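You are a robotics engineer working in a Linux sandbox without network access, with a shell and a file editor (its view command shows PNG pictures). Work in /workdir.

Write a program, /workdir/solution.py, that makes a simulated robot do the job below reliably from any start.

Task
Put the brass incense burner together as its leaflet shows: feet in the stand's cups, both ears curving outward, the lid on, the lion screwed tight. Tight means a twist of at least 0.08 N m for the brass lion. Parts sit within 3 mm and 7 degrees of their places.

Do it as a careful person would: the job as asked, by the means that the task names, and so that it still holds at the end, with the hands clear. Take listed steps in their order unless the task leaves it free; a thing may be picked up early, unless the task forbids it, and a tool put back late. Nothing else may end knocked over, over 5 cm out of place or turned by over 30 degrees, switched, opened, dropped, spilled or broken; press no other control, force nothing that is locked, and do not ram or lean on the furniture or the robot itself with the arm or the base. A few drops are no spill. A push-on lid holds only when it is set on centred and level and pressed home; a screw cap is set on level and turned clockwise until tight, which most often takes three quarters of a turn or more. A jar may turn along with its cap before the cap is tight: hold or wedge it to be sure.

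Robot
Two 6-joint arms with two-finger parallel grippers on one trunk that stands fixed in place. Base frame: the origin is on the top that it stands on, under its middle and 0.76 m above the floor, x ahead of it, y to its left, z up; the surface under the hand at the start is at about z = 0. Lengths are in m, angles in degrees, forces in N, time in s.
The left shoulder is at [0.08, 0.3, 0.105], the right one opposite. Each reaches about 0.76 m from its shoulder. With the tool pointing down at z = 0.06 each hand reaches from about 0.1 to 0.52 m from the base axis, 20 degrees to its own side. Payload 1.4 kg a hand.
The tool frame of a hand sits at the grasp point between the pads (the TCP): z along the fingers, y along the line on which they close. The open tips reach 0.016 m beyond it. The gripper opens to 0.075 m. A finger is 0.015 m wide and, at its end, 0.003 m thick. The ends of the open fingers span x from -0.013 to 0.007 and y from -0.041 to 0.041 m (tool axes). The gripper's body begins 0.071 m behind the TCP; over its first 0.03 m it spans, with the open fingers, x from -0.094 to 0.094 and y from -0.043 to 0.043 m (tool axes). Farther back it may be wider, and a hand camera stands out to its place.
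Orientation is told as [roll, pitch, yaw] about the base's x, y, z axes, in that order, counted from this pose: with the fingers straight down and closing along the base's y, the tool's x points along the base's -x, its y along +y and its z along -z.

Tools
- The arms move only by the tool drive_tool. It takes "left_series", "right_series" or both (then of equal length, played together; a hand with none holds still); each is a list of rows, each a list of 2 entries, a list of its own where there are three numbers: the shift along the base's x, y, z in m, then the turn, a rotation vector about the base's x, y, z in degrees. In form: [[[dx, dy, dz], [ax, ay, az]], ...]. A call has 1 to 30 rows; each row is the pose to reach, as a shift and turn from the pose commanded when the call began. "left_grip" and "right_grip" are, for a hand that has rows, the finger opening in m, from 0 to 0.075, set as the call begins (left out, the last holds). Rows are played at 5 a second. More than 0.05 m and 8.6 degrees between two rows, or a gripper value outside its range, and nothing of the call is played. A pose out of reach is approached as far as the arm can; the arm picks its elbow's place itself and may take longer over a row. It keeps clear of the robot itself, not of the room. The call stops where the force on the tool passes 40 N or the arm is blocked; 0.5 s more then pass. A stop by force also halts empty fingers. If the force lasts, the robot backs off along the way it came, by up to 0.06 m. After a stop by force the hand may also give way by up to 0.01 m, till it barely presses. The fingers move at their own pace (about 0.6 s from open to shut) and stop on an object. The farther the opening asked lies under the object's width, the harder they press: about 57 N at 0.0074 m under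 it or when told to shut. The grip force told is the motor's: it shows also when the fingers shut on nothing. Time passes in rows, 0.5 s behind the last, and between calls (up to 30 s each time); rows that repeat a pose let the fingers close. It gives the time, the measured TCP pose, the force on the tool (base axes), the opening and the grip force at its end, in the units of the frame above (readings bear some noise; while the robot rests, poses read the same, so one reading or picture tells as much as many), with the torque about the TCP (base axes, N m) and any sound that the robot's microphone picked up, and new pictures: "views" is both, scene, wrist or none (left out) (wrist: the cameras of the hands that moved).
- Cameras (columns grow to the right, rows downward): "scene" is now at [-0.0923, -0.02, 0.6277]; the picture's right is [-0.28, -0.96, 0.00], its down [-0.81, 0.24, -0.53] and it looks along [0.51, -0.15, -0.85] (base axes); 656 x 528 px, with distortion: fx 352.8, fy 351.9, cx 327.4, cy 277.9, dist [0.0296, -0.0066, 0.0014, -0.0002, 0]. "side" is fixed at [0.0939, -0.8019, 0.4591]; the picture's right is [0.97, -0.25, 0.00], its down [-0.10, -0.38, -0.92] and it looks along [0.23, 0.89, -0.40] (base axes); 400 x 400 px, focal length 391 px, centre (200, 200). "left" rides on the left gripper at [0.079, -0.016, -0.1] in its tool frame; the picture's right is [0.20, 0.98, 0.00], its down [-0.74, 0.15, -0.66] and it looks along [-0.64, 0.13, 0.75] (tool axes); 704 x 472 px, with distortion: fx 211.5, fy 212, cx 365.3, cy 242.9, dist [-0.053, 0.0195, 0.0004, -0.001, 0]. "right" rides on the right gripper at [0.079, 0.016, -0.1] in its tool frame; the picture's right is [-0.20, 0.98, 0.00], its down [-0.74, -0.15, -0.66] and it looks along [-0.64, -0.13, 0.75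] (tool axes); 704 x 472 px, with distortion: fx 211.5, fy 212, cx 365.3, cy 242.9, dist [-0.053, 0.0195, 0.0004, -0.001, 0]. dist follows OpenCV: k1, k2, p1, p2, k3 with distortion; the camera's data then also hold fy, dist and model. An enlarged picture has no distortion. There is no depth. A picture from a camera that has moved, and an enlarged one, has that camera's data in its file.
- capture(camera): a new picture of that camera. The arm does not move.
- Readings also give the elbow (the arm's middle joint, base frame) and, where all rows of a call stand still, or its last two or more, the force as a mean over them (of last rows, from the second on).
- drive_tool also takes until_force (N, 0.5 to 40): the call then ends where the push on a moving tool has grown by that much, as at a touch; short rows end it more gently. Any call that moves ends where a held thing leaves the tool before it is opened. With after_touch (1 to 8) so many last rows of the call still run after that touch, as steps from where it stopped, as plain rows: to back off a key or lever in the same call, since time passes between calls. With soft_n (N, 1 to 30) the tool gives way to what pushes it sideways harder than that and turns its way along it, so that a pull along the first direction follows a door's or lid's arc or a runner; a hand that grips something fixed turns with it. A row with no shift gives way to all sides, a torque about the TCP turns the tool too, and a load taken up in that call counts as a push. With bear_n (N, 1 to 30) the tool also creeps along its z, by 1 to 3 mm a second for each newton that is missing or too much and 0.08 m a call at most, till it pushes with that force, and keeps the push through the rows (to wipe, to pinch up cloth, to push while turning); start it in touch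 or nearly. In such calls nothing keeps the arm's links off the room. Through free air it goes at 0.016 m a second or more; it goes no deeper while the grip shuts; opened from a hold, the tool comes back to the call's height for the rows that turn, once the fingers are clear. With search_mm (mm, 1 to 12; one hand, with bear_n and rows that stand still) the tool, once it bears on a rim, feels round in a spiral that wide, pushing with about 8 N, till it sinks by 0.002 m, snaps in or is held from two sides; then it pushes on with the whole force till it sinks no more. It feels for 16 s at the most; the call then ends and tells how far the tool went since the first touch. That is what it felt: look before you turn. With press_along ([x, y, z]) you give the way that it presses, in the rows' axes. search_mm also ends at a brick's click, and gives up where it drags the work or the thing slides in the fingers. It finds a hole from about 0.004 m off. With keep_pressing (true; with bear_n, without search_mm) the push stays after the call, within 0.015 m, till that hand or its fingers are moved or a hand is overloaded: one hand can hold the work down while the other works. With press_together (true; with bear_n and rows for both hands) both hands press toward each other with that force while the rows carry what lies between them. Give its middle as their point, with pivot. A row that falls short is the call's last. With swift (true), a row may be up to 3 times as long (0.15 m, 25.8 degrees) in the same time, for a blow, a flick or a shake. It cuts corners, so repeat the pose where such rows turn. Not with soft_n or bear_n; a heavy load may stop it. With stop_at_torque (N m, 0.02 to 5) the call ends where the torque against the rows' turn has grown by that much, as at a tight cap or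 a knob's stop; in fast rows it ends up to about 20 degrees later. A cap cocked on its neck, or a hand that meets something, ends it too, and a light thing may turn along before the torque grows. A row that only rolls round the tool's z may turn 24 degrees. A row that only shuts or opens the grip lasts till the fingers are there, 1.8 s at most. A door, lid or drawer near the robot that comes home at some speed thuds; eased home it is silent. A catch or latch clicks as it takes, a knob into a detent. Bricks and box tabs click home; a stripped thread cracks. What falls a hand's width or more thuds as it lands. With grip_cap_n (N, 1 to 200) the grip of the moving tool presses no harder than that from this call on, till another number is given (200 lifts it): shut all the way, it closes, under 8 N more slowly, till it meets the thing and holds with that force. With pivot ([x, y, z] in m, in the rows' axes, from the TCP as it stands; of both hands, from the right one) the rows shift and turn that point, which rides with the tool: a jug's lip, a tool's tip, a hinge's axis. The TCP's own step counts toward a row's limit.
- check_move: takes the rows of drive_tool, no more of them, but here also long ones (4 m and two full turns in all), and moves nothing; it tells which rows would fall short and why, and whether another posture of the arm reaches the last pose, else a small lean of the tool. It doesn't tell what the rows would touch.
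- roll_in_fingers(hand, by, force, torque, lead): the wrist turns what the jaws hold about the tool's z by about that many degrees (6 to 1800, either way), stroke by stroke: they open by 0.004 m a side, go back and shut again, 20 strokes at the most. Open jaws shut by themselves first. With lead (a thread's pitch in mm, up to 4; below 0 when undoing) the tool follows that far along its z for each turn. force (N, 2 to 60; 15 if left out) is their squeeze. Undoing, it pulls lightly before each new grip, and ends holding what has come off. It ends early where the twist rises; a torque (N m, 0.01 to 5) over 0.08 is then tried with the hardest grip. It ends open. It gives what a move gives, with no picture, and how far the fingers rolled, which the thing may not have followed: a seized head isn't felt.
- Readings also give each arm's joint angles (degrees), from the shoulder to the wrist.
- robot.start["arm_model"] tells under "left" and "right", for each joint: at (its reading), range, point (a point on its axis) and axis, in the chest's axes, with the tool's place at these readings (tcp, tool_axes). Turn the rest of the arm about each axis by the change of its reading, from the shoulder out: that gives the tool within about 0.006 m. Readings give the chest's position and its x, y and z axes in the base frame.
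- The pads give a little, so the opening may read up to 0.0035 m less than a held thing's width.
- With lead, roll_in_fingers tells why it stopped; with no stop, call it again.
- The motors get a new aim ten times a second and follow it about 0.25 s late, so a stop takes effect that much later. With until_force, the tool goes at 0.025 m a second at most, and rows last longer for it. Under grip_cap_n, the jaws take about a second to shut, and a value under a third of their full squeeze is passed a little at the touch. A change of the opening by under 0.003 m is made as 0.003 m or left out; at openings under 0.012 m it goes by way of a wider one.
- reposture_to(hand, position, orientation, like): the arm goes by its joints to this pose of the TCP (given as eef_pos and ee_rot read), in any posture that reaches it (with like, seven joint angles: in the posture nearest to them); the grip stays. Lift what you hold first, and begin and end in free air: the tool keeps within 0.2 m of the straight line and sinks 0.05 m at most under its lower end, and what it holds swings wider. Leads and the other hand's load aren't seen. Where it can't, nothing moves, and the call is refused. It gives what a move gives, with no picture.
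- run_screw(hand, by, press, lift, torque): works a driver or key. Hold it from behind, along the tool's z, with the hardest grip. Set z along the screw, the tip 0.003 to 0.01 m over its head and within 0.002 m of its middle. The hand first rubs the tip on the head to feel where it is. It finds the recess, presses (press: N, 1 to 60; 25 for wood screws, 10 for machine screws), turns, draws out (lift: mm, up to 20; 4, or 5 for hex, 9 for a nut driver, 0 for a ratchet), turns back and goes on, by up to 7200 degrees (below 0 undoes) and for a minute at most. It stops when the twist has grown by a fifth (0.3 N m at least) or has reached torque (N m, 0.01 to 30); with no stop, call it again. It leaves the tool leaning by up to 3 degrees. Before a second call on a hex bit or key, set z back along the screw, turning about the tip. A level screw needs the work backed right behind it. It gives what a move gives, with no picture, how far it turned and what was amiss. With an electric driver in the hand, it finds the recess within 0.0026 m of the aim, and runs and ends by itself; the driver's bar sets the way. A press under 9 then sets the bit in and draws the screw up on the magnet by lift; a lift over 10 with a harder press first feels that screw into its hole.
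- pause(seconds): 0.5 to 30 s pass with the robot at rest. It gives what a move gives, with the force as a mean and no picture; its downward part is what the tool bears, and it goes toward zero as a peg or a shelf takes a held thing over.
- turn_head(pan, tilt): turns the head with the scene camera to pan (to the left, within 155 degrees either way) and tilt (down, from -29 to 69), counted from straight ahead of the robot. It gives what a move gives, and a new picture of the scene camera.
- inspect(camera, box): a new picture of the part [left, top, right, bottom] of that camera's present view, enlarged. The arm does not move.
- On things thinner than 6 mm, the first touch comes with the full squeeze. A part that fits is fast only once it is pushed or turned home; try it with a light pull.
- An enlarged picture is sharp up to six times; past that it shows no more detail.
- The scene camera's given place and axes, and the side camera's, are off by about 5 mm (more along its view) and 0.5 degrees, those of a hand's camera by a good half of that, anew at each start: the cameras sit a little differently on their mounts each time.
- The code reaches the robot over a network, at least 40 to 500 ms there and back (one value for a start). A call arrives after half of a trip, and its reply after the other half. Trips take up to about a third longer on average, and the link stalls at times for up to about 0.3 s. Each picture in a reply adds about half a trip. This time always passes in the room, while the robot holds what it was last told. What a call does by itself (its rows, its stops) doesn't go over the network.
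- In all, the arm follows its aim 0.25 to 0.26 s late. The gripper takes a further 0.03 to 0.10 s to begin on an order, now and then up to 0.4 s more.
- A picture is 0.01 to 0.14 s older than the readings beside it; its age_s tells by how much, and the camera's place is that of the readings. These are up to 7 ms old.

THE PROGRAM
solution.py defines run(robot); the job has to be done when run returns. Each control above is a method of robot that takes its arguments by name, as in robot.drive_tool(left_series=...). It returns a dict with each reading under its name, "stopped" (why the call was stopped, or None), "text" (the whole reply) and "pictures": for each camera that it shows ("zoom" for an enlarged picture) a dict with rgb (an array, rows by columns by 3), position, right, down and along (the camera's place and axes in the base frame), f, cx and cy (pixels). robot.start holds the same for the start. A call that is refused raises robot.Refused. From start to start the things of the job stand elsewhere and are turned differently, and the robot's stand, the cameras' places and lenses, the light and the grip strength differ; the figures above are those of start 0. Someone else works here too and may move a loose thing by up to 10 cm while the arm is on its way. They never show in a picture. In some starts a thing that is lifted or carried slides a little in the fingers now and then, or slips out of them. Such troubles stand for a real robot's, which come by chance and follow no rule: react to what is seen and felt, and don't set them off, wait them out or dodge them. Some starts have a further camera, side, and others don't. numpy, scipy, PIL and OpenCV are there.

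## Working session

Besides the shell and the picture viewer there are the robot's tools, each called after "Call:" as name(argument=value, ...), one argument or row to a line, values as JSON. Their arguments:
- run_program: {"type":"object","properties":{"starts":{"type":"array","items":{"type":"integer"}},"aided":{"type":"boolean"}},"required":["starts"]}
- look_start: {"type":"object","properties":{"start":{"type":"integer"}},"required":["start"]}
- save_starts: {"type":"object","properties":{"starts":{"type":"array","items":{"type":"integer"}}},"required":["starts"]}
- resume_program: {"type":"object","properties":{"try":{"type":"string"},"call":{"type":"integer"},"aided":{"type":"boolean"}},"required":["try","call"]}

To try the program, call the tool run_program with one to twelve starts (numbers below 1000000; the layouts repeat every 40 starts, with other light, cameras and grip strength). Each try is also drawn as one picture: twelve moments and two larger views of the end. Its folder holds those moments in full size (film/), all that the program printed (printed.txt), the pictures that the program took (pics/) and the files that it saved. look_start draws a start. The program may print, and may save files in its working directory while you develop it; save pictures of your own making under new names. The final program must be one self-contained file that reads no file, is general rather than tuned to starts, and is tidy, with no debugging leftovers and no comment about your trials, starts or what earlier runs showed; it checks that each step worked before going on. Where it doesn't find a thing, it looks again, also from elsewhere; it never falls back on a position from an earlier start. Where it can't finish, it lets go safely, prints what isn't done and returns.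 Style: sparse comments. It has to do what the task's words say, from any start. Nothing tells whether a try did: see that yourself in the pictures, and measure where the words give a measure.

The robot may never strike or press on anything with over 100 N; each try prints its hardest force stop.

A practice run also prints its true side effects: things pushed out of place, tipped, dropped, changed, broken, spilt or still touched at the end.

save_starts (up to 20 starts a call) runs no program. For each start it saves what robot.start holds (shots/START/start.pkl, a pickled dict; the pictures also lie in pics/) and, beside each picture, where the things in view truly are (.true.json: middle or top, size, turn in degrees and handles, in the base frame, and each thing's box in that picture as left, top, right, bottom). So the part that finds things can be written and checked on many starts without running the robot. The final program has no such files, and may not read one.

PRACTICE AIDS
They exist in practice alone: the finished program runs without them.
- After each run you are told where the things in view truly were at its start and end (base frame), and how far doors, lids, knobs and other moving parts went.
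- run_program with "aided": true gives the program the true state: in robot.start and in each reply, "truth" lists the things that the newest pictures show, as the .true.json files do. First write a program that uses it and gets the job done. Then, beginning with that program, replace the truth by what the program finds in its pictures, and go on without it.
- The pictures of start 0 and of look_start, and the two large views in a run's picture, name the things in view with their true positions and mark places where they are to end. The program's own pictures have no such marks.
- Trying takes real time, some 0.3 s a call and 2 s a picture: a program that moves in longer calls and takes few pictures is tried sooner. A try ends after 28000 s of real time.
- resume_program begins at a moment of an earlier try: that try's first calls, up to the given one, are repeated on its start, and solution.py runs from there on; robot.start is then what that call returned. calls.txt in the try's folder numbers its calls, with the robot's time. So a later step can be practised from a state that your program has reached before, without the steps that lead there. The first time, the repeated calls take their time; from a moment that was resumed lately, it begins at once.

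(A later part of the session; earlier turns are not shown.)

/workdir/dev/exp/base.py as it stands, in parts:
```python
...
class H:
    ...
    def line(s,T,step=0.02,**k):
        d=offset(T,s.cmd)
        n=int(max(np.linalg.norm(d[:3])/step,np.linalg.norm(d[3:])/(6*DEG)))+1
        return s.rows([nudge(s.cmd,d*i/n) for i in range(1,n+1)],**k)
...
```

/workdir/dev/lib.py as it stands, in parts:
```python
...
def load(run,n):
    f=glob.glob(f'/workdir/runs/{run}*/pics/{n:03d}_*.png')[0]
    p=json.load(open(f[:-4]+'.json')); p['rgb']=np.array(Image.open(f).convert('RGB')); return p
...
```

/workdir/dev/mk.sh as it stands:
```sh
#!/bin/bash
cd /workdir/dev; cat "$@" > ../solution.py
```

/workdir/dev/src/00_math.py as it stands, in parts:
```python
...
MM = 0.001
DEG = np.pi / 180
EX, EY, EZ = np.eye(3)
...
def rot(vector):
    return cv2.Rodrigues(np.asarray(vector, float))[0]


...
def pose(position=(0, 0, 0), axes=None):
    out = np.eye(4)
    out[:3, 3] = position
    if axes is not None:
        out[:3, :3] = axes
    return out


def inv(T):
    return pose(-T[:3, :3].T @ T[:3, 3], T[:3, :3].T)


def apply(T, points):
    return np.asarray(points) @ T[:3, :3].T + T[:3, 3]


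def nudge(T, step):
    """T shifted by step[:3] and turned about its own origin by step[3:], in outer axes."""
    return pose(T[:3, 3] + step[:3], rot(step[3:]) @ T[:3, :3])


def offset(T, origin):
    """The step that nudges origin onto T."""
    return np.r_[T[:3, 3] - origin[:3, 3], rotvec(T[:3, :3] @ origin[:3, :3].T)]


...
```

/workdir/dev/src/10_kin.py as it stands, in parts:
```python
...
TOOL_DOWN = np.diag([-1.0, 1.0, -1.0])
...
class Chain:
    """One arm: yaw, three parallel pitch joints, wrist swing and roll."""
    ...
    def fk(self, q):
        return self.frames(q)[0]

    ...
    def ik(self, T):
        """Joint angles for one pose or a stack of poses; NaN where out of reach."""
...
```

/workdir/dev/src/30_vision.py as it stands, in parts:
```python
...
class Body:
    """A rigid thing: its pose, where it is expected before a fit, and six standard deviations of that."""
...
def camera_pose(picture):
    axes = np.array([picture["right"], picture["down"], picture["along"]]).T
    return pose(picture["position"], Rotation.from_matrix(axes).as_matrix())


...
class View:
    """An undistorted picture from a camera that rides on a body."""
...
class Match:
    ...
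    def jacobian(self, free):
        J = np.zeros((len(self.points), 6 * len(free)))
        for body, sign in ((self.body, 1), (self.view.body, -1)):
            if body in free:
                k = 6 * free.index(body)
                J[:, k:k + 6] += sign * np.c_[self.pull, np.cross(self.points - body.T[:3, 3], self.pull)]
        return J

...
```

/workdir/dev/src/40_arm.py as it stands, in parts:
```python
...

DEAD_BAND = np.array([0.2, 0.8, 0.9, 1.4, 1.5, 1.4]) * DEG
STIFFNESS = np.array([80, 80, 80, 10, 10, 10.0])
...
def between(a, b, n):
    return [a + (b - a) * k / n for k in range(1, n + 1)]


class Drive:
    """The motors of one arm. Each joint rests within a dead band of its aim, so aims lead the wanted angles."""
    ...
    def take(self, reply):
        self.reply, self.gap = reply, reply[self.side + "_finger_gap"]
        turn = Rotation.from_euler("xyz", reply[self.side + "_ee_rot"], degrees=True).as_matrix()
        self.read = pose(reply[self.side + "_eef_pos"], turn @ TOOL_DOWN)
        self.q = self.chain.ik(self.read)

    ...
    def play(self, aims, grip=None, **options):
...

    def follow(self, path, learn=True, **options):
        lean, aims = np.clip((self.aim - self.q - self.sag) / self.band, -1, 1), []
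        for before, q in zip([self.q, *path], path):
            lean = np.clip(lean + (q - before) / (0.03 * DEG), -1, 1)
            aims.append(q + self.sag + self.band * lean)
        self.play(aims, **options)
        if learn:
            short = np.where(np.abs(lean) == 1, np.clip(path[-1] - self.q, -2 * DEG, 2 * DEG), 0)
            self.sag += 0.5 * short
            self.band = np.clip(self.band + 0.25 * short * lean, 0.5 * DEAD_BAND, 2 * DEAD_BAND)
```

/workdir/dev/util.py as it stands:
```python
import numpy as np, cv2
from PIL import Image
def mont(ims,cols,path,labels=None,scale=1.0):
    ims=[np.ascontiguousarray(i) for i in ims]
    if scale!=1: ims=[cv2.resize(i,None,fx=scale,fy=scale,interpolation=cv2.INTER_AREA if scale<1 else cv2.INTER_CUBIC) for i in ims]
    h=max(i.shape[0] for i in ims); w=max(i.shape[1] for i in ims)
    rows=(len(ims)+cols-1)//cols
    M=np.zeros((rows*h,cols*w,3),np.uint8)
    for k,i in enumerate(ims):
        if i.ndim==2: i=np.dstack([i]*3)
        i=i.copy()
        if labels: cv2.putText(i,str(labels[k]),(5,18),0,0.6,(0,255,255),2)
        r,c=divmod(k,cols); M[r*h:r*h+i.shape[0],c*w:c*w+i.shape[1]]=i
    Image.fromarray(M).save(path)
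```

```bash
cd /workdir/dev; cat > t9.py <<'E'
from lib import *
L=pickle.load(open('../runs/008_start3/log.pkl','rb'))
np.set_printoptions(precision=2,suppress=True,linewidth=200,formatter={'float':lambda x:'%5.2f'%x})
for a,b in list(zip(L,L[1:]))[46:82]:
    print('%3s'%b['tag'],'want',(b['goal']-a['q'])[:5]/DEG,'got',(b['q']-a['q'])[:5]/DEG,'lead',(b['aim']-b['q'])[:5]/DEG)
st=pickle.load(open('../shots/3/start.pkl','rb')); ch=Chain(st['arm_model']['right'],np.array(st['chest position']))
tau=np.array([ch.jacobian(e['q']).T@np.r_[e['F'],e['M']] for e in L]); ld=np.array([e['aim']-e['q'] for e in L])
for j in range(6):
    c=np.polyfit(ld[:,j],tau[:,j],1); print(j,c,np.std(tau[:,j]-np.polyval(c,ld[:,j])))
E
python3 t9.py
```

```text
big want [37.07 32.60 -24.03  5.86  0.90] got [37.10 32.85 -24.50  5.89  0.82] lead [ 0.05  0.12 -0.54  0.89  0.59]
 f0 want [-0.14 -1.41  2.43 -1.66 -0.72] got [-0.19 -0.56  2.09 -1.52 -0.99] lead [-0.17 -1.46  1.23 -1.03 -0.69]
 f1 want [ 0.00 -0.85  0.34 -0.14  0.28] got [ 0.06 -0.62  0.25 -0.14  0.61] lead [-0.23 -1.48  1.24 -0.99  0.36]
 f2 want [ 0.00 -0.23  0.09  0.00 -0.33] got [ 0.02 -0.54  0.38 -0.23 -0.45] lead [-0.20 -1.10  0.93 -0.76 -0.85]
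 f3 want [ 0.00  0.32 -0.29  0.23  0.12] got [-0.05  0.05 -0.18  0.60  0.29] lead [-0.15  0.26 -0.73  0.49  0.42]
 f0 want [ 0.00  2.11 -2.19  1.11  0.45] got [-0.04  1.67 -2.03  0.73  0.31] lead [-0.10  0.64 -0.87  0.96  0.65]
 f1 want [ 0.00  0.44 -0.16  0.38  0.14] got [ 0.04  0.40 -0.53  0.89  0.28] lead [-0.15  0.57 -0.46  0.36  0.47]
 f2 want [ 0.00  0.00  0.36 -0.51 -0.14] got [ 0.00  0.05  0.39 -0.68 -0.62] lead [-0.15  0.51  1.00 -0.94 -0.51]
 f3 want [ 0.00  0.00  0.00  0.17  0.48] got [ 0.04 -0.05  0.39 -0.04  0.62] lead [-0.19  0.57  0.61  0.74  0.61]
 f0 want [-0.11 -0.63  0.52  0.00 -0.36] got [ 0.01 -0.00  0.14  0.45 -0.31] lead [-0.28 -1.64  1.39  0.24 -0.86]
 f1 want [-0.12 -0.63  0.38 -0.54  0.00] got [-0.14 -0.65  0.25 -0.32 -0.36] lead [-0.24 -1.46  1.43 -1.26 -0.49]
 f2 want [ 0.00  0.00  0.13 -0.21  0.32] got [ 0.03 -0.23  0.39 -0.43  0.41] lead [-0.27 -1.22  1.13 -0.98  0.75]
 f3 want [ 0.00  0.26 -0.26  0.22  0.00] got [-0.00  0.14 -0.14  0.07  0.32] lead [-0.23  0.49 -0.62  0.51  0.43]
 f0 want [-0.36  1.53 -3.06  3.25 -0.25] got [-0.11  0.90 -2.34  2.47 -0.38] lead [-0.49  1.08 -1.30  1.25 -0.57]
 f1 want [-0.26  0.62 -0.72  0.78  0.14] got [-0.17  0.73 -1.10  0.98  0.60] lead [-0.52  0.82 -0.75  0.85  0.40]
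 f2 want [-0.09 -0.11  0.38 -0.20 -0.46] got [-0.15 -0.10  0.22 -0.06 -0.58] lead [-0.43 -1.32  1.24 -1.01 -0.75]
 f3 want [ 0.00  0.00  0.16 -0.14  0.11] got [-0.05 -0.35  0.74 -0.51  0.23] lead [-0.38 -0.97  0.62 -0.61  0.58]
 f0 want [ 0.19 -3.94  4.65 -5.24 -0.73] got [ 0.15 -3.91  4.40 -4.61 -0.91] lead [ 0.02 -1.09  1.02 -1.33 -0.69]
 f1 want [ 0.00  0.00  0.25 -0.63  0.18] got [ 0.03 -0.07  0.31 -0.68  0.28] lead [-0.02 -1.01  0.89 -1.12  0.62]
 f2 want [ 0.00  0.00 -0.06  0.00 -0.11] got [-0.01  0.01 -0.31 -0.26 -0.31] lead [-0.01 -1.02 -0.65 -0.86 -0.63]
 f3 want [ 0.00  0.00  0.25  0.31  0.20] got [-0.01 -0.02  0.55  0.30  0.39] lead [ 0.00 -1.00  0.67  0.82  0.58]
 f0 want [-0.17  2.84 -2.22  1.11  0.23] got [-0.22  3.13 -2.44  1.39  0.39] lead [-0.39  0.65 -0.57  0.53  0.52]
 f1 want [ 0.00 -0.29  0.22 -0.29 -0.16] got [-0.08 -0.15  0.08 -0.46 -0.48] lead [-0.31 -1.24  0.93 -1.03 -0.58]
 f2 want [ 0.13 -0.14  0.13  0.18  0.32] got [ 0.09 -0.39  0.26  0.03  0.34] lead [ 0.05 -0.95  0.77  0.79  0.74]
 f3 want [ 0.00  0.25 -0.13  0.15  0.00] got [ 0.09  0.07 -0.03  0.24  0.35] lead [-0.05  0.92 -0.72  0.66  0.39]
 f0 want [ 1.50  1.06 -3.00  3.55  1.07] got [ 1.41  1.23 -2.86  3.26  1.46] lead [ 0.07  0.71 -0.84  0.97  0.36]
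 f1 want [ 0.10 -0.17 -0.15  0.29 -0.39] got [ 0.03 -0.03 -0.13  0.54 -0.77] lead [ 0.11 -1.15 -0.82  0.64 -0.56]
 f2 want [ 0.06 -0.14  0.00 -0.25  0.39] got [ 0.03  0.00 -0.52 -0.15  0.68] lead [ 0.12 -1.25 -0.30 -1.16  0.46]
 f3 want [ 0.00 -0.14  0.51 -0.11 -0.29] got [ 0.03 -0.24  0.60 -0.42 -0.67] lead [ 0.08 -1.12  0.77 -0.82 -0.53]
 f0 want [-1.60  0.25  0.47 -0.62 -1.87] got [-1.80  0.47  0.21 -0.36 -1.98] lead [-0.18  0.49  1.05 -1.16 -0.60]
 f1 want [ 0.20 -0.22  0.26 -0.26  0.11] got [ 0.17 -0.10 -0.04  0.01  0.22] lead [ 0.18 -1.32  1.29 -1.37  0.74]
 f2 want [ 0.00 -0.12  0.30 -0.27 -0.10] got [ 0.12 -0.07  0.33 -0.50 -0.20] lead [ 0.04 -1.33  1.19 -1.08 -0.61]
 f3 want [-0.09  0.00  0.00  0.22  0.00] got [-0.28 -0.22  0.50  0.01 -0.21] lead [-0.06 -1.10  0.69  0.89 -0.40]
 f0 want [ 0.33 -0.80  0.67 -0.97  0.38] got [ 0.22 -0.59  0.59 -0.91  0.45] lead [ 0.23 -1.36  1.27 -1.14  0.77]
 f1 want [ 0.11 -0.21  0.08  0.00  0.00] got [ 0.09  0.02 -0.05 -0.12  0.20] lead [ 0.22 -1.54  1.39 -1.00  0.57]
 f2 want [ 0.00 -0.23  0.13  0.00 -0.27] got [ 0.01 -0.66  0.62 -0.18 -0.33] lead [ 0.21 -1.05  0.87 -0.82 -0.63]
0 [-26.61 -0.02] 0.18986348053560007
1 [20.12  0.11] 0.3597968813993802
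2 [-68.03  0.10] 0.4302712163702426
3 [25.96 -0.02] 0.6161370748847398
4 [ 1.47 -0.00] 0.137457020526875
5 [-4.00 -0.01] 0.07074431761106341
```

```bash
cd /workdir/dev; cat > exp/e4.py <<'E'
import pickle
LOG=[]
def tool_pose(p,heading,tilt,roll=0):
    return pose(p,rot(EZ*heading)@rot(-EY*tilt)@rot(EZ*roll)@TOOL_DOWN)
def run(robot):
    A=Drive(robot,'right'); b=A.chain.base; rs=np.random.RandomState(1)
    np.set_printoptions(precision=2,suppress=True,linewidth=200,formatter={'float':lambda x:'%5.2f'%x})
    hd=20*DEG; T=tool_pose([b[0]+.33*np.cos(hd),b[1]+.33*np.sin(hd),.22],hd,30*DEG)
    g=A.chain.ik(T); A.follow([g])
    for k in range(4):
        A.play(between(A.aim,g+(-1)**k*(2+k//2*.5)*DEG,1+4*(k//2))); print('step',(A.aim-A.q)/DEG)
        for i in range(3):
            A.take(robot.pause(seconds=.5)) if k%2 else A.play([A.aim]); print('    ',(A.aim-A.q)/DEG)
    for k in range(150):
        q0=A.q; n=(1,2,4)[k%3]; s=np.where(rs.rand(6)<.5+.2*np.clip((g-A.q)/DEG,-1,1),1,-1); amp=s*rs.uniform(.5,2.2,6)*np.array([.3,1,1,1,.7,.7])*DEG
        A.play([q0+amp]*n+[q0]); q1=A.q
        LOG.append(dict(n=n,amp=amp,q0=q0,q1=q1))
    pickle.dump(LOG,open('log.pkl','wb'))
E
./mk.sh src/00_math.py src/10_kin.py src/40_arm.py exp/e4.py
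cat > t9.py <<'E'
from lib import *
L=pickle.load(open(sorted(glob.glob('../runs/*/log.pkl'))[-1],'rb'))
ims=[]
for j in range(6):
    im=np.full((400,500,3),255,np.uint8)
    for y in np.arange(-1.5,1.6,.5): cv2.line(im,(0,int(200-y*130)),(500,int(200-y*130)),(200,200,200))
    for x in np.arange(-2,2.1,.5): cv2.line(im,(int(250+x*110),0),(int(250+x*110),400),(200,200,200))
    for e in L: cv2.circle(im,(int(250+e['amp'][j]/DEG*110),int(200-(e['q1']-e['q0'])[j]/DEG*130)),2,{1:(255,0,0),2:(0,160,0),4:(0,0,255)}[e['n']],-1)
    ims.append(im)
mont(ims,3,'m0.png',labels=range(1,7))
E
```

```text
(no output)
```

Call:
run_program(
  starts=[3],
  aided=true,
)

```text
start 3: the program ran to its end; ended at 238 s after 168 calls; force stops 0; side effects: none; picture: runs/009_start3/film.png
truly, at the start (base frame, m): burner stand middle [0.345, -0.006, 0.017], turned -36.0 degrees; burner bowl middle [0.414, -0.193, 0.052], turned -58.0 degrees; burner lid middle [0.234, 0.071, 0.025], turned 38.0 degrees; burner ear middle [0.487, -0.08, 0.053], turned 52.0 degrees; burner ear middle [0.542, -0.123, 0.053], turned 52.0 degrees; brass lion middle [0.155, -0.051, 0.01], turned 165.0 degrees; wooden ear block middle [0.506, -0.113, 0.014], turned -38.0 degrees; burner leaflet middle [0.527, 0.111, 0.133], turned -46.0 degrees; sweets box leaflet middle [0.637, 0.326, 0.133], turned 135.0 degrees; lotus seed dish middle [0.612, 0.562, 0.023], turned 145.0 degrees; dining chair middle [0.526, -0.313, -0.342], turned -132.0 degrees
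truly, at the end (base frame, m): burner stand middle [0.345, -0.006, 0.017], turned -36.0 degrees; burner bowl middle [0.414, -0.193, 0.052], turned -58.0 degrees; burner lid middle [0.234, 0.071, 0.025], turned 38.0 degrees; burner ear middle [0.487, -0.08, 0.053], turned 52.0 degrees; burner ear middle [0.542, -0.123, 0.053], turned 52.0 degrees; brass lion middle [0.155, -0.051, 0.01], turned 165.0 degrees; wooden ear block middle [0.506, -0.113, 0.014], turned -38.0 degrees; burner leaflet middle [0.527, 0.111, 0.133], turned -46.0 degrees; sweets box leaflet middle [0.637, 0.326, 0.133], turned 135.0 degrees; lotus seed dish middle [0.612, 0.562, 0.023], turned 145.0 degrees
step [ 0.31  0.87  0.33  0.97  0.43  0.84]
     [ 0.29  0.91  0.25  0.90  0.29  0.56]
     [ 0.29  0.92  0.22  0.93  0.29  0.56]
     [ 0.32  0.91  0.21  0.95  0.30  0.58]
step [-0.28 -0.42 -0.80 -1.19 -1.02 -0.98]
     [-0.24 -0.37 -0.72 -1.03 -0.67 -0.62]
     [-0.23 -0.40 -0.67 -1.05 -0.67 -0.61]
     [-0.23 -0.41 -0.61 -1.10 -0.67 -0.61]
step [ 0.49  0.71  0.91  0.64  0.70  0.76]
     [ 0.46  0.69  0.84  0.52  0.47  0.46]
     [ 0.46  0.69  0.81  0.54  0.47  0.46]
     [ 0.46  0.72  0.76  0.57  0.51  0.55]
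step [-0.45 -0.62 -1.29 -0.72 -0.90 -1.07]
     [-0.44 -0.69 -1.11 -0.73 -0.66 -0.73]
     [-0.43 -0.63 -1.16 -0.64 -0.65 -0.73]
     [-0.41 -0.67 -1.09 -0.69 -0.64 -0.70]
```

```bash
cd /workdir/dev; python3 t9.py
```

```text
(no output)
```

View /workdir/dev/m0.png

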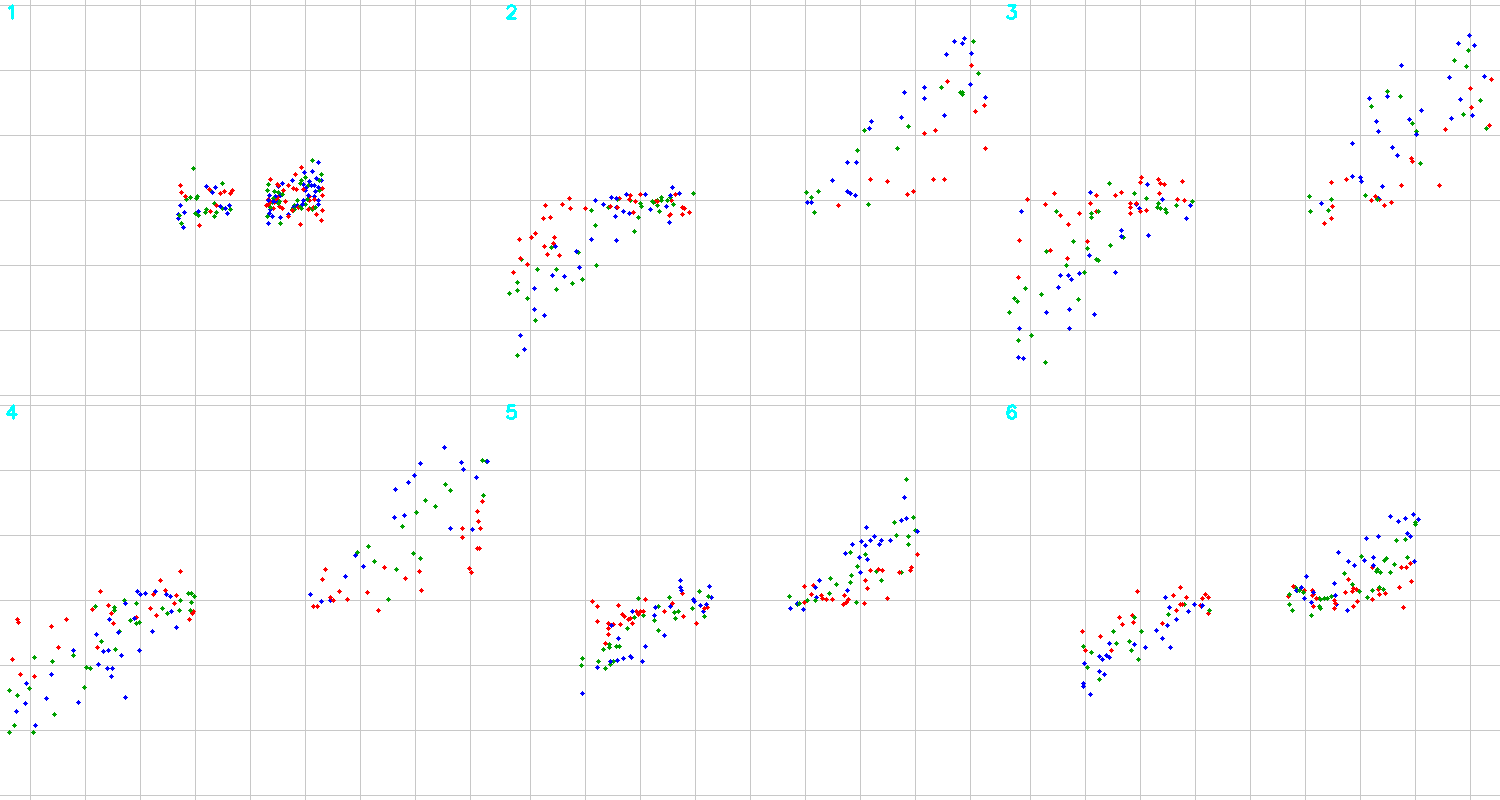

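```bash
cd /workdir/dev; python3 - <<'E'
s=open('src/40_arm.py').read()
s=s[:s.index("    def follow(")]
s=s.replace("[0.2, 0.8, 0.9, 1.4, 1.5, 1.4]","[0.25, 0.7, 0.75, 0.95, 0.65, 0.7]")
s+='''    def follow(self, path, force=None, learn=True, **options):
        """Leads the joints along a path, pushing with a force if one is given, and leaves them slack at its end."""
        lean, aims = np.zeros(6), []
        push = 0 if force is None else self.chain.jacobian(path[-1]).T @ force / STIFFNESS
        for before, q in zip([self.q, *path], path):
            lean = np.clip(lean + (q - before) / (0.04 * DEG), -1, 1)
            aims.append(q + self.sag + self.band * lean + push)
        self.play([*aims, *aims[-1:] * 3, path[-1] + self.sag], **options)
        if learn and force is None:
            short = np.where(np.abs(lean) == 1, np.clip(path[-1] - self.q, -2 * DEG, 2 * DEG), 0)
            self.sag += 0.35 * short
            self.band = np.clip(self.band + 0.2 * short * lean, 0.5 * DEAD_BAND, 2.5 * DEAD_BAND)

    def settle(self, goal, point, within, tries=8):
        """Brings a point of the hand to its place at the goal, each time moving only the joints that pay."""
        J = self.chain.jacobian(goal)
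        J[:3] += np.cross(J[3:].T, self.chain.fk(goal)[:3, :3] @ point).T
        J[3:] *= 0.05
        scatter = (J ** 2).sum(0) * (0.12 * DEG) ** 2
        for _ in range(tries):
            miss = J @ (goal - self.q)
            if np.linalg.norm(miss) < within:
                return
            options = []
            for chosen in itertools.product((False, True), repeat=6):
                step = np.zeros(6)
                if any(chosen):
                    step[[*chosen]] = np.linalg.lstsq(J[:, [*chosen]], miss, rcond=None)[0]
                    options.append((((miss - J @ step) ** 2).sum() + scatter[[*chosen]].sum(), step))
            step = min(options, key=lambda option: option[0])[1]
            self.follow([self.q + np.where(step != 0, np.sign(step) * np.maximum(np.abs(step), 0.05 * DEG), 0)])
'''
open('src/40_arm.py','w').write(s)
E
cat > src/35_pictures.py <<'E'


def box_round(view, points, least=0):
    """The part of a camera's own picture that shows these points, or None."""
    local = apply(inv(view.T), points)
    local = local[(local[:, 2] > 0.01) & (np.linalg.norm(local[:, :2], axis=1) < 2.2 * local[:, 2])]
    if not len(local):
        return None
    lens = np.array(view.lens or [0] * 5, float)
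    pixels = cv2.projectPoints(local, np.zeros(3), np.zeros(3), view.matrix, lens)[0][:, 0]
    middle, half = (pixels.max(0) + pixels.min(0)) / 2, np.maximum(np.ptp(pixels, axis=0), least) / 2
    low, high = np.maximum(middle - half, 0).astype(int), np.minimum(middle + half, view.size).astype(int)
    return [*low.tolist(), *high.tolist()] if (high - low).min() > 20 else None


def mosaic(robot, box, size):
    """One sharp picture of a large part of the scene camera's view, pieced together from enlargements."""
    low, high = np.array(box[:2]), np.array(box[2:])
    counts = np.ceil((high - low) / (size / 2.6)).astype(int)
    tiles = []
    for index in itertools.product(*map(range, counts)):
        corners = low + (high - low) * (np.array([index, index]) + [[0], [1]]) / counts + [[-5], [5]]
        part = np.clip(corners, 0, size).astype(int).ravel().tolist()
        tiles.append(robot.inspect(camera="scene", box=part)["pictures"]["zoom"])
    f = np.mean([tile["f"] for tile in tiles])
    starts = np.array([[-tile["cx"], -tile["cy"]] for tile in tiles]) * [[f / tile["f"]] for tile in tiles]
    ends = starts + [np.array(tile["rgb"].shape[1::-1]) * f / tile["f"] for tile in tiles]
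    centre = -starts.min(0)
    canvas = np.zeros((*(ends.max(0) + centre).astype(int)[::-1], 3), np.uint8)
    for tile, start in zip(tiles, starts + centre):
        scale = f / tile["f"]
        warp = np.c_[np.eye(2) * scale, start + scale / 2 - 0.5]
        cv2.warpAffine(np.asarray(tile["rgb"]), warp, canvas.shape[1::-1], canvas, cv2.INTER_LINEAR,
                       cv2.BORDER_TRANSPARENT)
    return {**tiles[0], "rgb": canvas, "f": f, "fy": f, "cx": centre[0], "cy": centre[1]}
E
cat > exp/e5.py <<'E'
import pickle
def tool_pose(p,heading,tilt,roll=0):
    return pose(p,rot(EZ*heading)@rot(-EY*tilt)@rot(EZ*roll)@TOOL_DOWN)
def run(robot):
    arms=[Drive(robot,h) for h in('left','right')]
    for A in arms:
        b=A.chain.base; hd=np.sign(b[1])*50*DEG
        A.follow([A.chain.ik(tool_pose([b[0]+.25,b[1],.28],0,45*DEG)),A.chain.ik(tool_pose([b[0]+0.2*np.cos(hd),b[1]+0.2*np.sin(hd),0.25],hd,35*DEG))])
    r=robot.capture(camera='scene'); full=r['pictures']['scene']; v=View(full,Body(camera_pose(full)))
    box=box_round(v,np.array(list(itertools.product((.05,.62),(-.38,.32),(0,.1)))))
    m=mosaic(robot,box,v.size)
    pickle.dump(dict(full=full,mosaic=m,truth=r['truth'],box=box),open('survey.pkl','wb'))
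    A=arms[1]; b=A.chain.base; rs=np.random.RandomState(1); hd=20*DEG
    T=tool_pose([b[0]+.3*np.cos(hd),b[1]+.3*np.sin(hd),.25],hd,40*DEG); A.follow([A.chain.ik(T)]); out=[]
    for k in range(4):
        G=nudge(T,rs.randn(6)*np.r_[[3*MM]*3,[1*DEG]*3]); t=A.reply['t']; A.settle(A.chain.ik(G),np.zeros(3),.6*MM)
        out+=['%.1f/%d'%(np.linalg.norm(offset(A.read,G)[:3])/MM,round((A.reply['t']-t)/1.75))]
    print(box,m['rgb'].shape,*out)
E
./mk.sh src/[0-4]*.py exp/e5.py
```

```text
(no output)
```

Call:
run_program(
  starts=[0,1,4,5,8,10,13,18,20,22,23,28],
  aided=true,
)

```text
start 0: the program crashed; ended at 11 s after 5 calls; force stops 0; side effects: none; picture: runs/010_start0/film.png
truly, at the start (base frame, m): burner stand middle [0.237, -0.033, 0.017], turned -98.0 degrees; burner bowl middle [0.298, -0.244, 0.052], turned -94.0 degrees; burner lid middle [0.405, 0.001, 0.025], turned -173.0 degrees; burner ear middle [0.428, -0.234, 0.053], turned 8.0 degrees; burner ear middle [0.337, -0.095, 0.012], turned 66.0 degrees; brass lion middle [0.462, -0.104, 0.01], turned 56.0 degrees; wooden ear block middle [0.418, -0.27, 0.014], turned -82.0 degrees; burner leaflet middle [0.599, -0.14, 0.133], turned -90.0 degrees; dining chair middle [0.301, -0.443, -0.342], turned -177.0 degrees
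truly, at the end (base frame, m): burner stand middle [0.237, -0.033, 0.017], turned -98.0 degrees; burner bowl middle [0.298, -0.244, 0.052], turned -94.0 degrees; burner lid middle [0.405, 0.001, 0.025], turned -173.0 degrees; burner ear middle [0.428, -0.234, 0.053], turned 8.0 degrees; burner ear middle [0.337, -0.095, 0.012], turned 66.0 degrees; brass lion middle [0.462, -0.104, 0.01], turned 56.0 degrees; wooden ear block middle [0.418, -0.27, 0.014], turned -82.0 degrees; fish sauce bottle cap middle [-0.05, 0.12, 0.264], turned 110.0 degrees; fish sauce bottle middle [-0.05, 0.12, 0.134], turned 110.0 degrees
Traceback (most recent call last):
  File "solution.py", line 648, in run
    box=box_round(v,np.array(list(itertools.product((.05,.62),(-.38,.32),(0,.1)))))
  File "solution.py", line 524, in box_round
    lens = np.array(view.lens or [0] * 5, float)
                    ^^^^^^^^^^^^^^^^^^^^
ValueError: The truth value of an array with more than one element is ambiguous. Use a.any() or a.all()

start 1: the program crashed; ended at 11 s after 5 calls; force stops 0; side effects: none; picture: runs/010_start1/film.png
truly, at the start (base frame, m): burner stand middle [0.336, 0.043, 0.017], turned -47.0 degrees; burner bowl middle [0.44, -0.146, 0.052], turned -68.0 degrees; burner lid middle [0.218, 0.097, 0.025], turned -53.0 degrees; burner ear middle [0.159, -0.017, 0.012], turned -179.0 degrees; burner ear middle [0.54, -0.027, 0.053], turned 51.0 degrees; brass lion middle [0.217, -0.025, 0.01], turned 12.0 degrees; burner leaflet middle [0.526, 0.187, 0.133], turned -46.0 degrees; wooden ear block middle [0.504, -0.016, 0.014], turned -39.0 degrees; sweets box leaflet middle [0.637, 0.397, 0.133], turned 135.0 degrees; dining chair middle [0.526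, -0.242, -0.342], turned -132.0 degrees
truly, at the end (base frame, m): burner stand middle [0.336, 0.043, 0.017], turned -47.0 degrees; burner bowl middle [0.44, -0.146, 0.052], turned -68.0 degrees; burner lid middle [0.218, 0.097, 0.025], turned -53.0 degrees; burner ear middle [0.159, -0.017, 0.012], turned -179.0 degrees; burner ear middle [0.54, -0.027, 0.053], turned 51.0 degrees; brass lion middle [0.217, -0.025, 0.01], turned 12.0 degrees; burner leaflet middle [0.526, 0.187, 0.133], turned -46.0 degrees
Traceback (most recent call last):
  File "solution.py", line 648, in run
    box=box_round(v,np.array(list(itertools.product((.05,.62),(-.38,.32),(0,.1)))))
  File "solution.py", line 524, in box_round
    lens = np.array(view.lens or [0] * 5, float)
                    ^^^^^^^^^^^^^^^^^^^^
ValueError: The truth value of an array with more than one element is ambiguous. Use a.any() or a.all()

start 4: the program crashed; ended at 13 s after 5 calls; force stops 0; side effects: none; picture: runs/010_start4/film.png
truly, at the start (base frame, m): burner stand middle [0.332, -0.035, 0.017], turned -45.0 degrees; burner bowl middle [0.391, -0.238, 0.052], turned -20.0 degrees; burner lid middle [0.246, 0.066, 0.025], turned 166.0 degrees; burner ear middle [0.206, -0.061, 0.012], turned -33.0 degrees; burner ear middle [0.565, -0.147, 0.053], turned 38.0 degrees; brass lion middle [0.383, 0.055, 0.01], turned 94.0 degrees; wooden ear block middle [0.532, -0.129, 0.014], turned -52.0 degrees; burner leaflet middle [0.522, 0.112, 0.133], turned -45.0 degrees; sweets box leaflet middle [0.637, 0.326, 0.133], turned 135.0 degrees; dining chair middle [0.526, -0.313, -0.342], turned -132.0 degrees
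truly, at the end (base frame, m): burner stand middle [0.332, -0.035, 0.017], turned -45.0 degrees; burner bowl middle [0.391, -0.238, 0.052], turned -20.0 degrees; burner lid middle [0.246, 0.066, 0.025], turned 166.0 degrees; burner ear middle [0.206, -0.061, 0.012], turned -33.0 degrees; burner ear middle [0.565, -0.147, 0.053], turned 38.0 degrees; brass lion middle [0.383, 0.055, 0.01], turned 94.0 degrees; fish sauce bottle cap middle [-0.12, -0.163, 0.264], turned 155.0 degrees; fish sauce bottle middle [-0.12, -0.163, 0.134], turned 155.0 degrees
Traceback (most recent call last):
  File "solution.py", line 648, in run
    box=box_round(v,np.array(list(itertools.product((.05,.62),(-.38,.32),(0,.1)))))
  File "solution.py", line 524, in box_round
    lens = np.array(view.lens or [0] * 5, float)
                    ^^^^^^^^^^^^^^^^^^^^
ValueError: The truth value of an array with more than one element is ambiguous. Use a.any() or a.all()

start 5: the program crashed; ended at 13 s after 5 calls; force stops 0; side effects: none; picture: runs/010_start5/film.png
truly, at the start (base frame, m): burner stand middle [0.318, 0.063, 0.017], turned -39.0 degrees; burner bowl middle [0.389, -0.155, 0.052], turned -40.0 degrees; burner lid middle [0.201, 0.117, 0.025], turned 44.0 degrees; burner ear middle [0.197, -0.071, 0.012], turned -40.0 degrees; burner ear middle [0.501, -0.064, 0.053], turned 56.0 degrees; brass lion middle [0.274, -0.042, 0.01], turned 74.0 degrees; burner leaflet middle [0.528, 0.188, 0.133], turned -46.0 degrees; wooden ear block middle [0.463, -0.057, 0.014], turned -34.0 degrees; sweets box leaflet middle [0.637, 0.397, 0.133], turned 135.0 degrees; dining chair middle [0.526, -0.242, -0.342], turned -132.0 degrees
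truly, at the end (base frame, m): burner stand middle [0.318, 0.063, 0.017], turned -39.0 degrees; burner bowl middle [0.389, -0.155, 0.052], turned -40.0 degrees; burner lid middle [0.201, 0.117, 0.025], turned 44.0 degrees; burner ear middle [0.197, -0.071, 0.012], turned -40.0 degrees; burner ear middle [0.501, -0.064, 0.053], turned 56.0 degrees; brass lion middle [0.274, -0.042, 0.01], turned 74.0 degrees; burner leaflet middle [0.528, 0.188, 0.133], turned -46.0 degrees
Traceback (most recent call last):
  File "solution.py", line 648, in run
    box=box_round(v,np.array(list(itertools.product((.05,.62),(-.38,.32),(0,.1)))))
  File "solution.py", line 524, in box_round
    lens = np.array(view.lens or [0] * 5, float)
                    ^^^^^^^^^^^^^^^^^^^^
ValueError: The truth value of an array with more than one element is ambiguous. Use a.any() or a.all()

start 8: the program crashed; ended at 12 s after 5 calls; force stops 0; side effects: none; picture: runs/010_start8/film.png
truly, at the start (base frame, m): burner stand middle [0.164, -0.101, 0.017], turned 164.0 degrees; burner bowl middle [0.392, -0.276, 0.052], turned -32.0 degrees; burner lid middle [0.252, 0.028, 0.025], turned -103.0 degrees; burner ear middle [0.463, -0.16, 0.053], turned 43.0 degrees; burner ear middle [0.342, -0.045, 0.012], turned 115.0 degrees; brass lion middle [0.245, -0.188, 0.023], turned -44.0 degrees; wooden ear block middle [0.476, -0.196, 0.014], turned -47.0 degrees; lotus seed dish middle [0.576, 0.527, 0.023], turned 145.0 degrees; burner leaflet middle [0.487, 0.077, 0.133], turned -45.0 degrees; sweets box leaflet middle [0.602, 0.291, 0.133], turned 135.0 degrees; dining chair middle [0.267, 0.568, -0.342], turned 45.0 degrees; dining chair middle [0.491, -0.348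, -0.342], turned -132.0 degrees; sweets box lid middle [0.601, 0.707, 0.041], turned 135.0 degrees
truly, at the end (base frame, m): burner stand middle [0.164, -0.101, 0.017], turned 164.0 degrees; burner bowl middle [0.392, -0.276, 0.052], turned -32.0 degrees; burner lid middle [0.252, 0.028, 0.025], turned -103.0 degrees; burner ear middle [0.463, -0.16, 0.053], turned 43.0 degrees; burner ear middle [0.342, -0.045, 0.012], turned 115.0 degrees; brass lion middle [0.245, -0.188, 0.023], turned -44.0 degrees; fish sauce bottle cap middle [-0.156, -0.198, 0.264], turned 155.0 degrees; fish sauce bottle middle [-0.156, -0.198, 0.134], turned 155.0 degrees
Traceback (most recent call last):
  File "solution.py", line 648, in run
    box=box_round(v,np.array(list(itertools.product((.05,.62),(-.38,.32),(0,.1)))))
  File "solution.py", line 524, in box_round
    lens = np.array(view.lens or [0] * 5, float)
                    ^^^^^^^^^^^^^^^^^^^^
ValueError: The truth value of an array with more than one element is ambiguous. Use a.any() or a.all()

start 10: the program crashed; ended at 13 s after 5 calls; force stops 0; side effects: none; picture: runs/010_start10/film.png
truly, at the start (base frame, m): burner stand middle [0.332, 0.035, 0.017], turned -45.0 degrees; burner bowl middle [0.262, -0.164, 0.052], turned -41.0 degrees; burner lid middle [0.238, 0.125, 0.025], turned 141.0 degrees; burner ear middle [0.437, -0.037, 0.053], turned 65.0 degrees; burner ear middle [0.501, -0.067, 0.053], turned 65.0 degrees; brass lion middle [0.17, -0.036, 0.01], turned -107.0 degrees; burner leaflet middle [0.522, 0.183, 0.133], turned -45.0 degrees; wooden ear block middle [0.462, -0.066, 0.014], turned -25.0 degrees; sweets box leaflet middle [0.637, 0.397, 0.133], turned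 135.0 degrees; dining chair middle [0.526, -0.242, -0.342], turned -132.0 degrees
truly, at the end (base frame, m): burner stand middle [0.332, 0.035, 0.017], turned -45.0 degrees; burner bowl middle [0.262, -0.164, 0.052], turned -41.0 degrees; burner lid middle [0.238, 0.125, 0.025], turned 141.0 degrees; burner ear middle [0.437, -0.037, 0.053], turned 65.0 degrees; burner ear middle [0.501, -0.067, 0.053], turned 65.0 degrees; brass lion middle [0.17, -0.036, 0.01], turned -107.0 degrees
Traceback (most recent call last):
  File "solution.py", line 648, in run
    box=box_round(v,np.array(list(itertools.product((.05,.62),(-.38,.32),(0,.1)))))
  File "solution.py", line 524, in box_round
    lens = np.array(view.lens or [0] * 5, float)
                    ^^^^^^^^^^^^^^^^^^^^
ValueError: The truth value of an array with more than one element is ambiguous. Use a.any() or a.all()

start 13: the program crashed; ended at 12 s after 5 calls; force stops 0; side effects: none; picture: runs/010_start13/film.png
truly, at the start (base frame, m): burner stand middle [0.332, 0.035, 0.017], turned -45.0 degrees; burner bowl middle [0.349, -0.182, 0.052], turned -41.0 degrees; burner lid middle [0.281, 0.168, 0.025], turned -105.0 degrees; burner ear middle [0.236, -0.012, 0.012], turned -89.0 degrees; burner ear middle [0.487, -0.096, 0.053], turned 59.0 degrees; brass lion middle [0.2, 0.077, 0.01], turned -97.0 degrees; burner leaflet middle [0.522, 0.183, 0.133], turned -45.0 degrees; wooden ear block middle [0.449, -0.092, 0.014], turned -31.0 degrees; sweets box leaflet middle [0.637, 0.397, 0.133], turned 135.0 degrees; dining chair middle [0.526, -0.242, -0.342], turned -132.0 degrees
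truly, at the end (base frame, m): burner stand middle [0.332, 0.035, 0.017], turned -45.0 degrees; burner bowl middle [0.349, -0.182, 0.052], turned -41.0 degrees; burner lid middle [0.281, 0.168, 0.025], turned -105.0 degrees; burner ear middle [0.236, -0.012, 0.012], turned -89.0 degrees; burner ear middle [0.487, -0.096, 0.053], turned 59.0 degrees; brass lion middle [0.2, 0.077, 0.01], turned -97.0 degrees
Traceback (most recent call last):
  File "solution.py", line 648, in run
    box=box_round(v,np.array(list(itertools.product((.05,.62),(-.38,.32),(0,.1)))))
  File "solution.py", line 524, in box_round
    lens = np.array(view.lens or [0] * 5, float)
                    ^^^^^^^^^^^^^^^^^^^^
ValueError: The truth value of an array with more than one element is ambiguous. Use a.any() or a.all()

start 18: the program crashed; ended at 11 s after 5 calls; force stops 0; side effects: none; picture: runs/010_start18/film.png
truly, at the start (base frame, m): burner stand middle [0.332, -0.035, 0.017], turned -45.0 degrees; burner bowl middle [0.439, -0.227, 0.052], turned -48.0 degrees; burner lid middle [0.297, 0.116, 0.025], turned -58.0 degrees; burner ear middle [0.253, 0.043, 0.02], turned 119.0 degrees; burner ear middle [0.522, -0.14, 0.053], turned 40.0 degrees; brass lion middle [0.134, -0.07, 0.01], turned -106.0 degrees; wooden ear block middle [0.488, -0.123, 0.014], turned -50.0 degrees; burner leaflet middle [0.522, 0.112, 0.133], turned -45.0 degrees; sweets box leaflet middle [0.637, 0.326, 0.133], turned 135.0 degrees; lotus seed dish middle [0.612, 0.562, 0.023], turned 145.0 degrees; dining chair middle [0.526, -0.313, -0.342], turned -132.0 degrees
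truly, at the end (base frame, m): burner stand middle [0.332, -0.035, 0.017], turned -45.0 degrees; burner bowl middle [0.439, -0.227, 0.052], turned -48.0 degrees; burner lid middle [0.297, 0.116, 0.025], turned -58.0 degrees; burner ear middle [0.253, 0.043, 0.02], turned 119.0 degrees; burner ear middle [0.522, -0.14, 0.053], turned 40.0 degrees; brass lion middle [0.134, -0.07, 0.01], turned -106.0 degrees; fish sauce bottle cap middle [-0.12, -0.163, 0.264], turned 155.0 degrees; fish sauce bottle middle [-0.12, -0.163, 0.134], turned 155.0 degrees
Traceback (most recent call last):
  File "solution.py", line 648, in run
    box=box_round(v,np.array(list(itertools.product((.05,.62),(-.38,.32),(0,.1)))))
  File "solution.py", line 524, in box_round
    lens = np.array(view.lens or [0] * 5, float)
                    ^^^^^^^^^^^^^^^^^^^^
ValueError: The truth value of an array with more than one element is ambiguous. Use a.any() or a.all()

start 20: the program crashed; ended at 12 s after 5 calls; force stops 0; side effects: none; picture: runs/010_start20/film.png
truly, at the start (base frame, m): burner stand middle [0.332, -0.035, 0.017], turned -45.0 degrees; burner bowl middle [0.342, -0.258, 0.052], turned -35.0 degrees; burner lid middle [0.296, 0.126, 0.025], turned -54.0 degrees; burner ear middle [0.207, 0.102, 0.012], turned -11.0 degrees; burner ear middle [0.389, 0.042, 0.012], turned 51.0 degrees; brass lion middle [0.185, -0.098, 0.01], turned -135.0 degrees; wooden ear block middle [0.499, -0.103, 0.014], turned -45.0 degrees; burner leaflet middle [0.522, 0.112, 0.133], turned -45.0 degrees; sweets box leaflet middle [0.637, 0.326, 0.133], turned 135.0 degrees; lotus seed dish middle [0.612, 0.562, 0.023], turned 145.0 degrees; dining chair middle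 [0.526, -0.313, -0.342], turned -132.0 degrees
truly, at the end (base frame, m): burner stand middle [0.332, -0.035, 0.017], turned -45.0 degrees; burner bowl middle [0.342, -0.258, 0.052], turned -35.0 degrees; burner lid middle [0.296, 0.126, 0.025], turned -54.0 degrees; burner ear middle [0.207, 0.102, 0.012], turned -11.0 degrees; burner ear middle [0.389, 0.042, 0.012], turned 51.0 degrees; brass lion middle [0.185, -0.098, 0.01], turned -135.0 degrees; fish sauce bottle cap middle [-0.12, -0.163, 0.264], turned 155.0 degrees; fish sauce bottle middle [-0.12, -0.163, 0.134], turned 155.0 degrees
Traceback (most recent call last):
  File "solution.py", line 648, in run
    box=box_round(v,np.array(list(itertools.product((.05,.62),(-.38,.32),(0,.1)))))
  File "solution.py", line 524, in box_round
    lens = np.array(view.lens or [0] * 5, float)
                    ^^^^^^^^^^^^^^^^^^^^
ValueError: The truth value of an array with more than one element is ambiguous. Use a.any() or a.all()

start 22: the program crashed; ended at 13 s after 5 calls; force stops 0; side effects: none; picture: runs/010_start22/film.png
truly, at the start (base frame, m): burner stand middle [0.332, -0.035, 0.017], turned -45.0 degrees; burner bowl middle [0.301, -0.239, 0.052], turned -49.0 degrees; burner lid middle [0.228, 0.027, 0.025], turned -130.0 degrees; burner ear middle [0.434, 0.001, 0.02], turned 63.0 degrees; burner ear middle [0.517, -0.142, 0.053], turned 20.0 degrees; brass lion middle [0.12, -0.034, 0.01], turned -119.0 degrees; wooden ear block middle [0.491, -0.114, 0.014], turned -70.0 degrees; burner leaflet middle [0.522, 0.112, 0.133], turned -45.0 degrees; sweets box leaflet middle [0.637, 0.326, 0.133], turned 135.0 degrees; dining chair middle [0.526, -0.313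, -0.342], turned -132.0 degrees
truly, at the end (base frame, m): burner stand middle [0.332, -0.035, 0.017], turned -45.0 degrees; burner bowl middle [0.301, -0.239, 0.052], turned -49.0 degrees; burner lid middle [0.228, 0.027, 0.025], turned -130.0 degrees; burner ear middle [0.434, 0.001, 0.02], turned 63.0 degrees; burner ear middle [0.517, -0.142, 0.053], turned 20.0 degrees; brass lion middle [0.12, -0.034, 0.01], turned -119.0 degrees; fish sauce bottle cap middle [-0.12, -0.163, 0.264], turned 155.0 degrees; fish sauce bottle middle [-0.12, -0.163, 0.134], turned 155.0 degrees
Traceback (most recent call last):
  File "solution.py", line 648, in run
    box=box_round(v,np.array(list(itertools.product((.05,.62),(-.38,.32),(0,.1)))))
  File "solution.py", line 524, in box_round
    lens = np.array(view.lens or [0] * 5, float)
                    ^^^^^^^^^^^^^^^^^^^^
ValueError: The truth value of an array with more than one element is ambiguous. Use a.any() or a.all()

start 23: the program crashed; ended at 11 s after 5 calls; force stops 0; side effects: none; picture: runs/010_start23/film.png
truly, at the start (base frame, m): burner stand middle [0.216, 0.079, 0.017], turned 140.0 degrees; burner bowl middle [0.382, -0.088, 0.052], turned -42.0 degrees; burner lid middle [0.262, 0.221, 0.025], turned -85.0 degrees; burner ear middle [0.47, 0.033, 0.053], turned 34.0 degrees; burner ear middle [0.509, -0.025, 0.053], turned 34.0 degrees; brass lion middle [0.289, 0.003, 0.023], turned -35.0 degrees; burner leaflet middle [0.487, 0.218, 0.133], turned -45.0 degrees; wooden ear block middle [0.477, -0.004, 0.014], turned -56.0 degrees; sweets box leaflet middle [0.602, 0.432, 0.133], turned 135.0 degrees; dining chair middle [0.491, -0.207, -0.342], turned -132.0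 degrees
truly, at the end (base frame, m): burner stand middle [0.216, 0.079, 0.017], turned 140.0 degrees; burner bowl middle [0.382, -0.088, 0.052], turned -42.0 degrees; burner lid middle [0.262, 0.221, 0.025], turned -85.0 degrees; burner ear middle [0.47, 0.033, 0.053], turned 34.0 degrees; burner ear middle [0.509, -0.025, 0.053], turned 34.0 degrees; brass lion middle [0.289, 0.003, 0.023], turned -35.0 degrees; burner leaflet middle [0.487, 0.218, 0.133], turned -45.0 degrees
Traceback (most recent call last):
  File "solution.py", line 648, in run
    box=box_round(v,np.array(list(itertools.product((.05,.62),(-.38,.32),(0,.1)))))
  File "solution.py", line 524, in box_round
    lens = np.array(view.lens or [0] * 5, float)
                    ^^^^^^^^^^^^^^^^^^^^
ValueError: The truth value of an array with more than one element is ambiguous. Use a.any() or a.all()

start 28: the program crashed; ended at 13 s after 5 calls; force stops 0; side effects: none; picture: runs/010_start28/film.png
truly, at the start (base frame, m): burner stand middle [0.297, 0.071, 0.017], turned -45.0 degrees; burner bowl middle [0.27, -0.117, 0.052], turned -66.0 degrees; burner lid middle [0.233, 0.216, 0.025], turned -18.0 degrees; burner ear middle [0.343, 0.178, 0.012], turned -20.0 degrees; burner ear middle [0.212, 0.019, 0.012], turned -140.0 degrees; brass lion middle [0.163, 0.128, 0.01], turned 94.0 degrees; burner leaflet middle [0.487, 0.218, 0.133], turned -45.0 degrees; wooden ear block middle [0.463, 0.004, 0.014], turned -45.0 degrees; sweets box leaflet middle [0.602, 0.432, 0.133], turned 135.0 degrees; dining chair middle [0.491, -0.207, -0.342], turned -132.0 degrees
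truly, at the end (base frame, m): burner stand middle [0.297, 0.071, 0.017], turned -45.0 degrees; burner bowl middle [0.27, -0.117, 0.052], turned -66.0 degrees; burner lid middle [0.233, 0.216, 0.025], turned -18.0 degrees; burner ear middle [0.343, 0.178, 0.012], turned -20.0 degrees; burner ear middle [0.212, 0.019, 0.012], turned -140.0 degrees; brass lion middle [0.163, 0.128, 0.01], turned 94.0 degrees; burner leaflet middle [0.487, 0.218, 0.133], turned -45.0 degrees
Traceback (most recent call last):
  File "solution.py", line 648, in run
    box=box_round(v,np.array(list(itertools.product((.05,.62),(-.38,.32),(0,.1)))))
  File "solution.py", line 524, in box_round
    lens = np.array(view.lens or [0] * 5, float)
                    ^^^^^^^^^^^^^^^^^^^^
ValueError: The truth value of an array with more than one element is ambiguous. Use a.any() or a.all()
```

```bash
cd /workdir/dev; rm -rf ../runs/010_*; sed -i 's/lens = np.array(view.lens or \[0\] \* 5, float)/lens = np.zeros(5) if view.lens is None else np.array(view.lens, float)/' src/35_pictures.py; ./mk.sh src/[0-4]*.py exp/e5.py
```

```text
(no output)
```

Call:
run_program(
  starts=[0],
  aided=true,
)

```text
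start 0: the program ran to its end; ended at 65 s after 40 calls; force stops 0; side effects: none; picture: runs/011_start0/film.png
truly, at the start (base frame, m): burner stand middle [0.237, -0.033, 0.017], turned -98.0 degrees; burner bowl middle [0.298, -0.244, 0.052], turned -94.0 degrees; burner lid middle [0.405, 0.001, 0.025], turned -173.0 degrees; burner ear middle [0.428, -0.234, 0.053], turned 8.0 degrees; burner ear middle [0.337, -0.095, 0.012], turned 66.0 degrees; brass lion middle [0.462, -0.104, 0.01], turned 56.0 degrees; wooden ear block middle [0.418, -0.27, 0.014], turned -82.0 degrees; burner leaflet middle [0.599, -0.14, 0.133], turned -90.0 degrees; dining chair middle [0.301, -0.443, -0.342], turned -177.0 degrees
truly, at the end (base frame, m): burner stand middle [0.237, -0.033, 0.017], turned -98.0 degrees; burner bowl middle [0.298, -0.244, 0.052], turned -94.0 degrees; burner lid middle [0.405, 0.001, 0.025], turned -173.0 degrees; burner ear middle [0.428, -0.234, 0.053], turned 8.0 degrees; burner ear middle [0.337, -0.095, 0.012], turned 66.0 degrees; brass lion middle [0.462, -0.104, 0.01], turned 56.0 degrees; wooden ear block middle [0.418, -0.27, 0.014], turned -82.0 degrees; burner leaflet middle [0.599, -0.14, 0.133], turned -90.0 degrees; fish sauce bottle cap middle [-0.05, 0.12, 0.264], turned 110.0 degrees; fish sauce bottle middle [-0.05, 0.12, 0.134], turned 110.0 degrees
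[45, 118, 515, 469] (1002, 1284, 3) 0.3/6 0.9/8 0.8/8 0.8/8
```

```bash
cd /workdir/dev; python3 - <<'E'
from lib import *
d=pickle.load(open(sorted(glob.glob('../runs/*/survey.pkl'))[-1],'rb'))
mont([d['mosaic']['rgb']],1,'m0.png')
E
```

```text
(no output)
```

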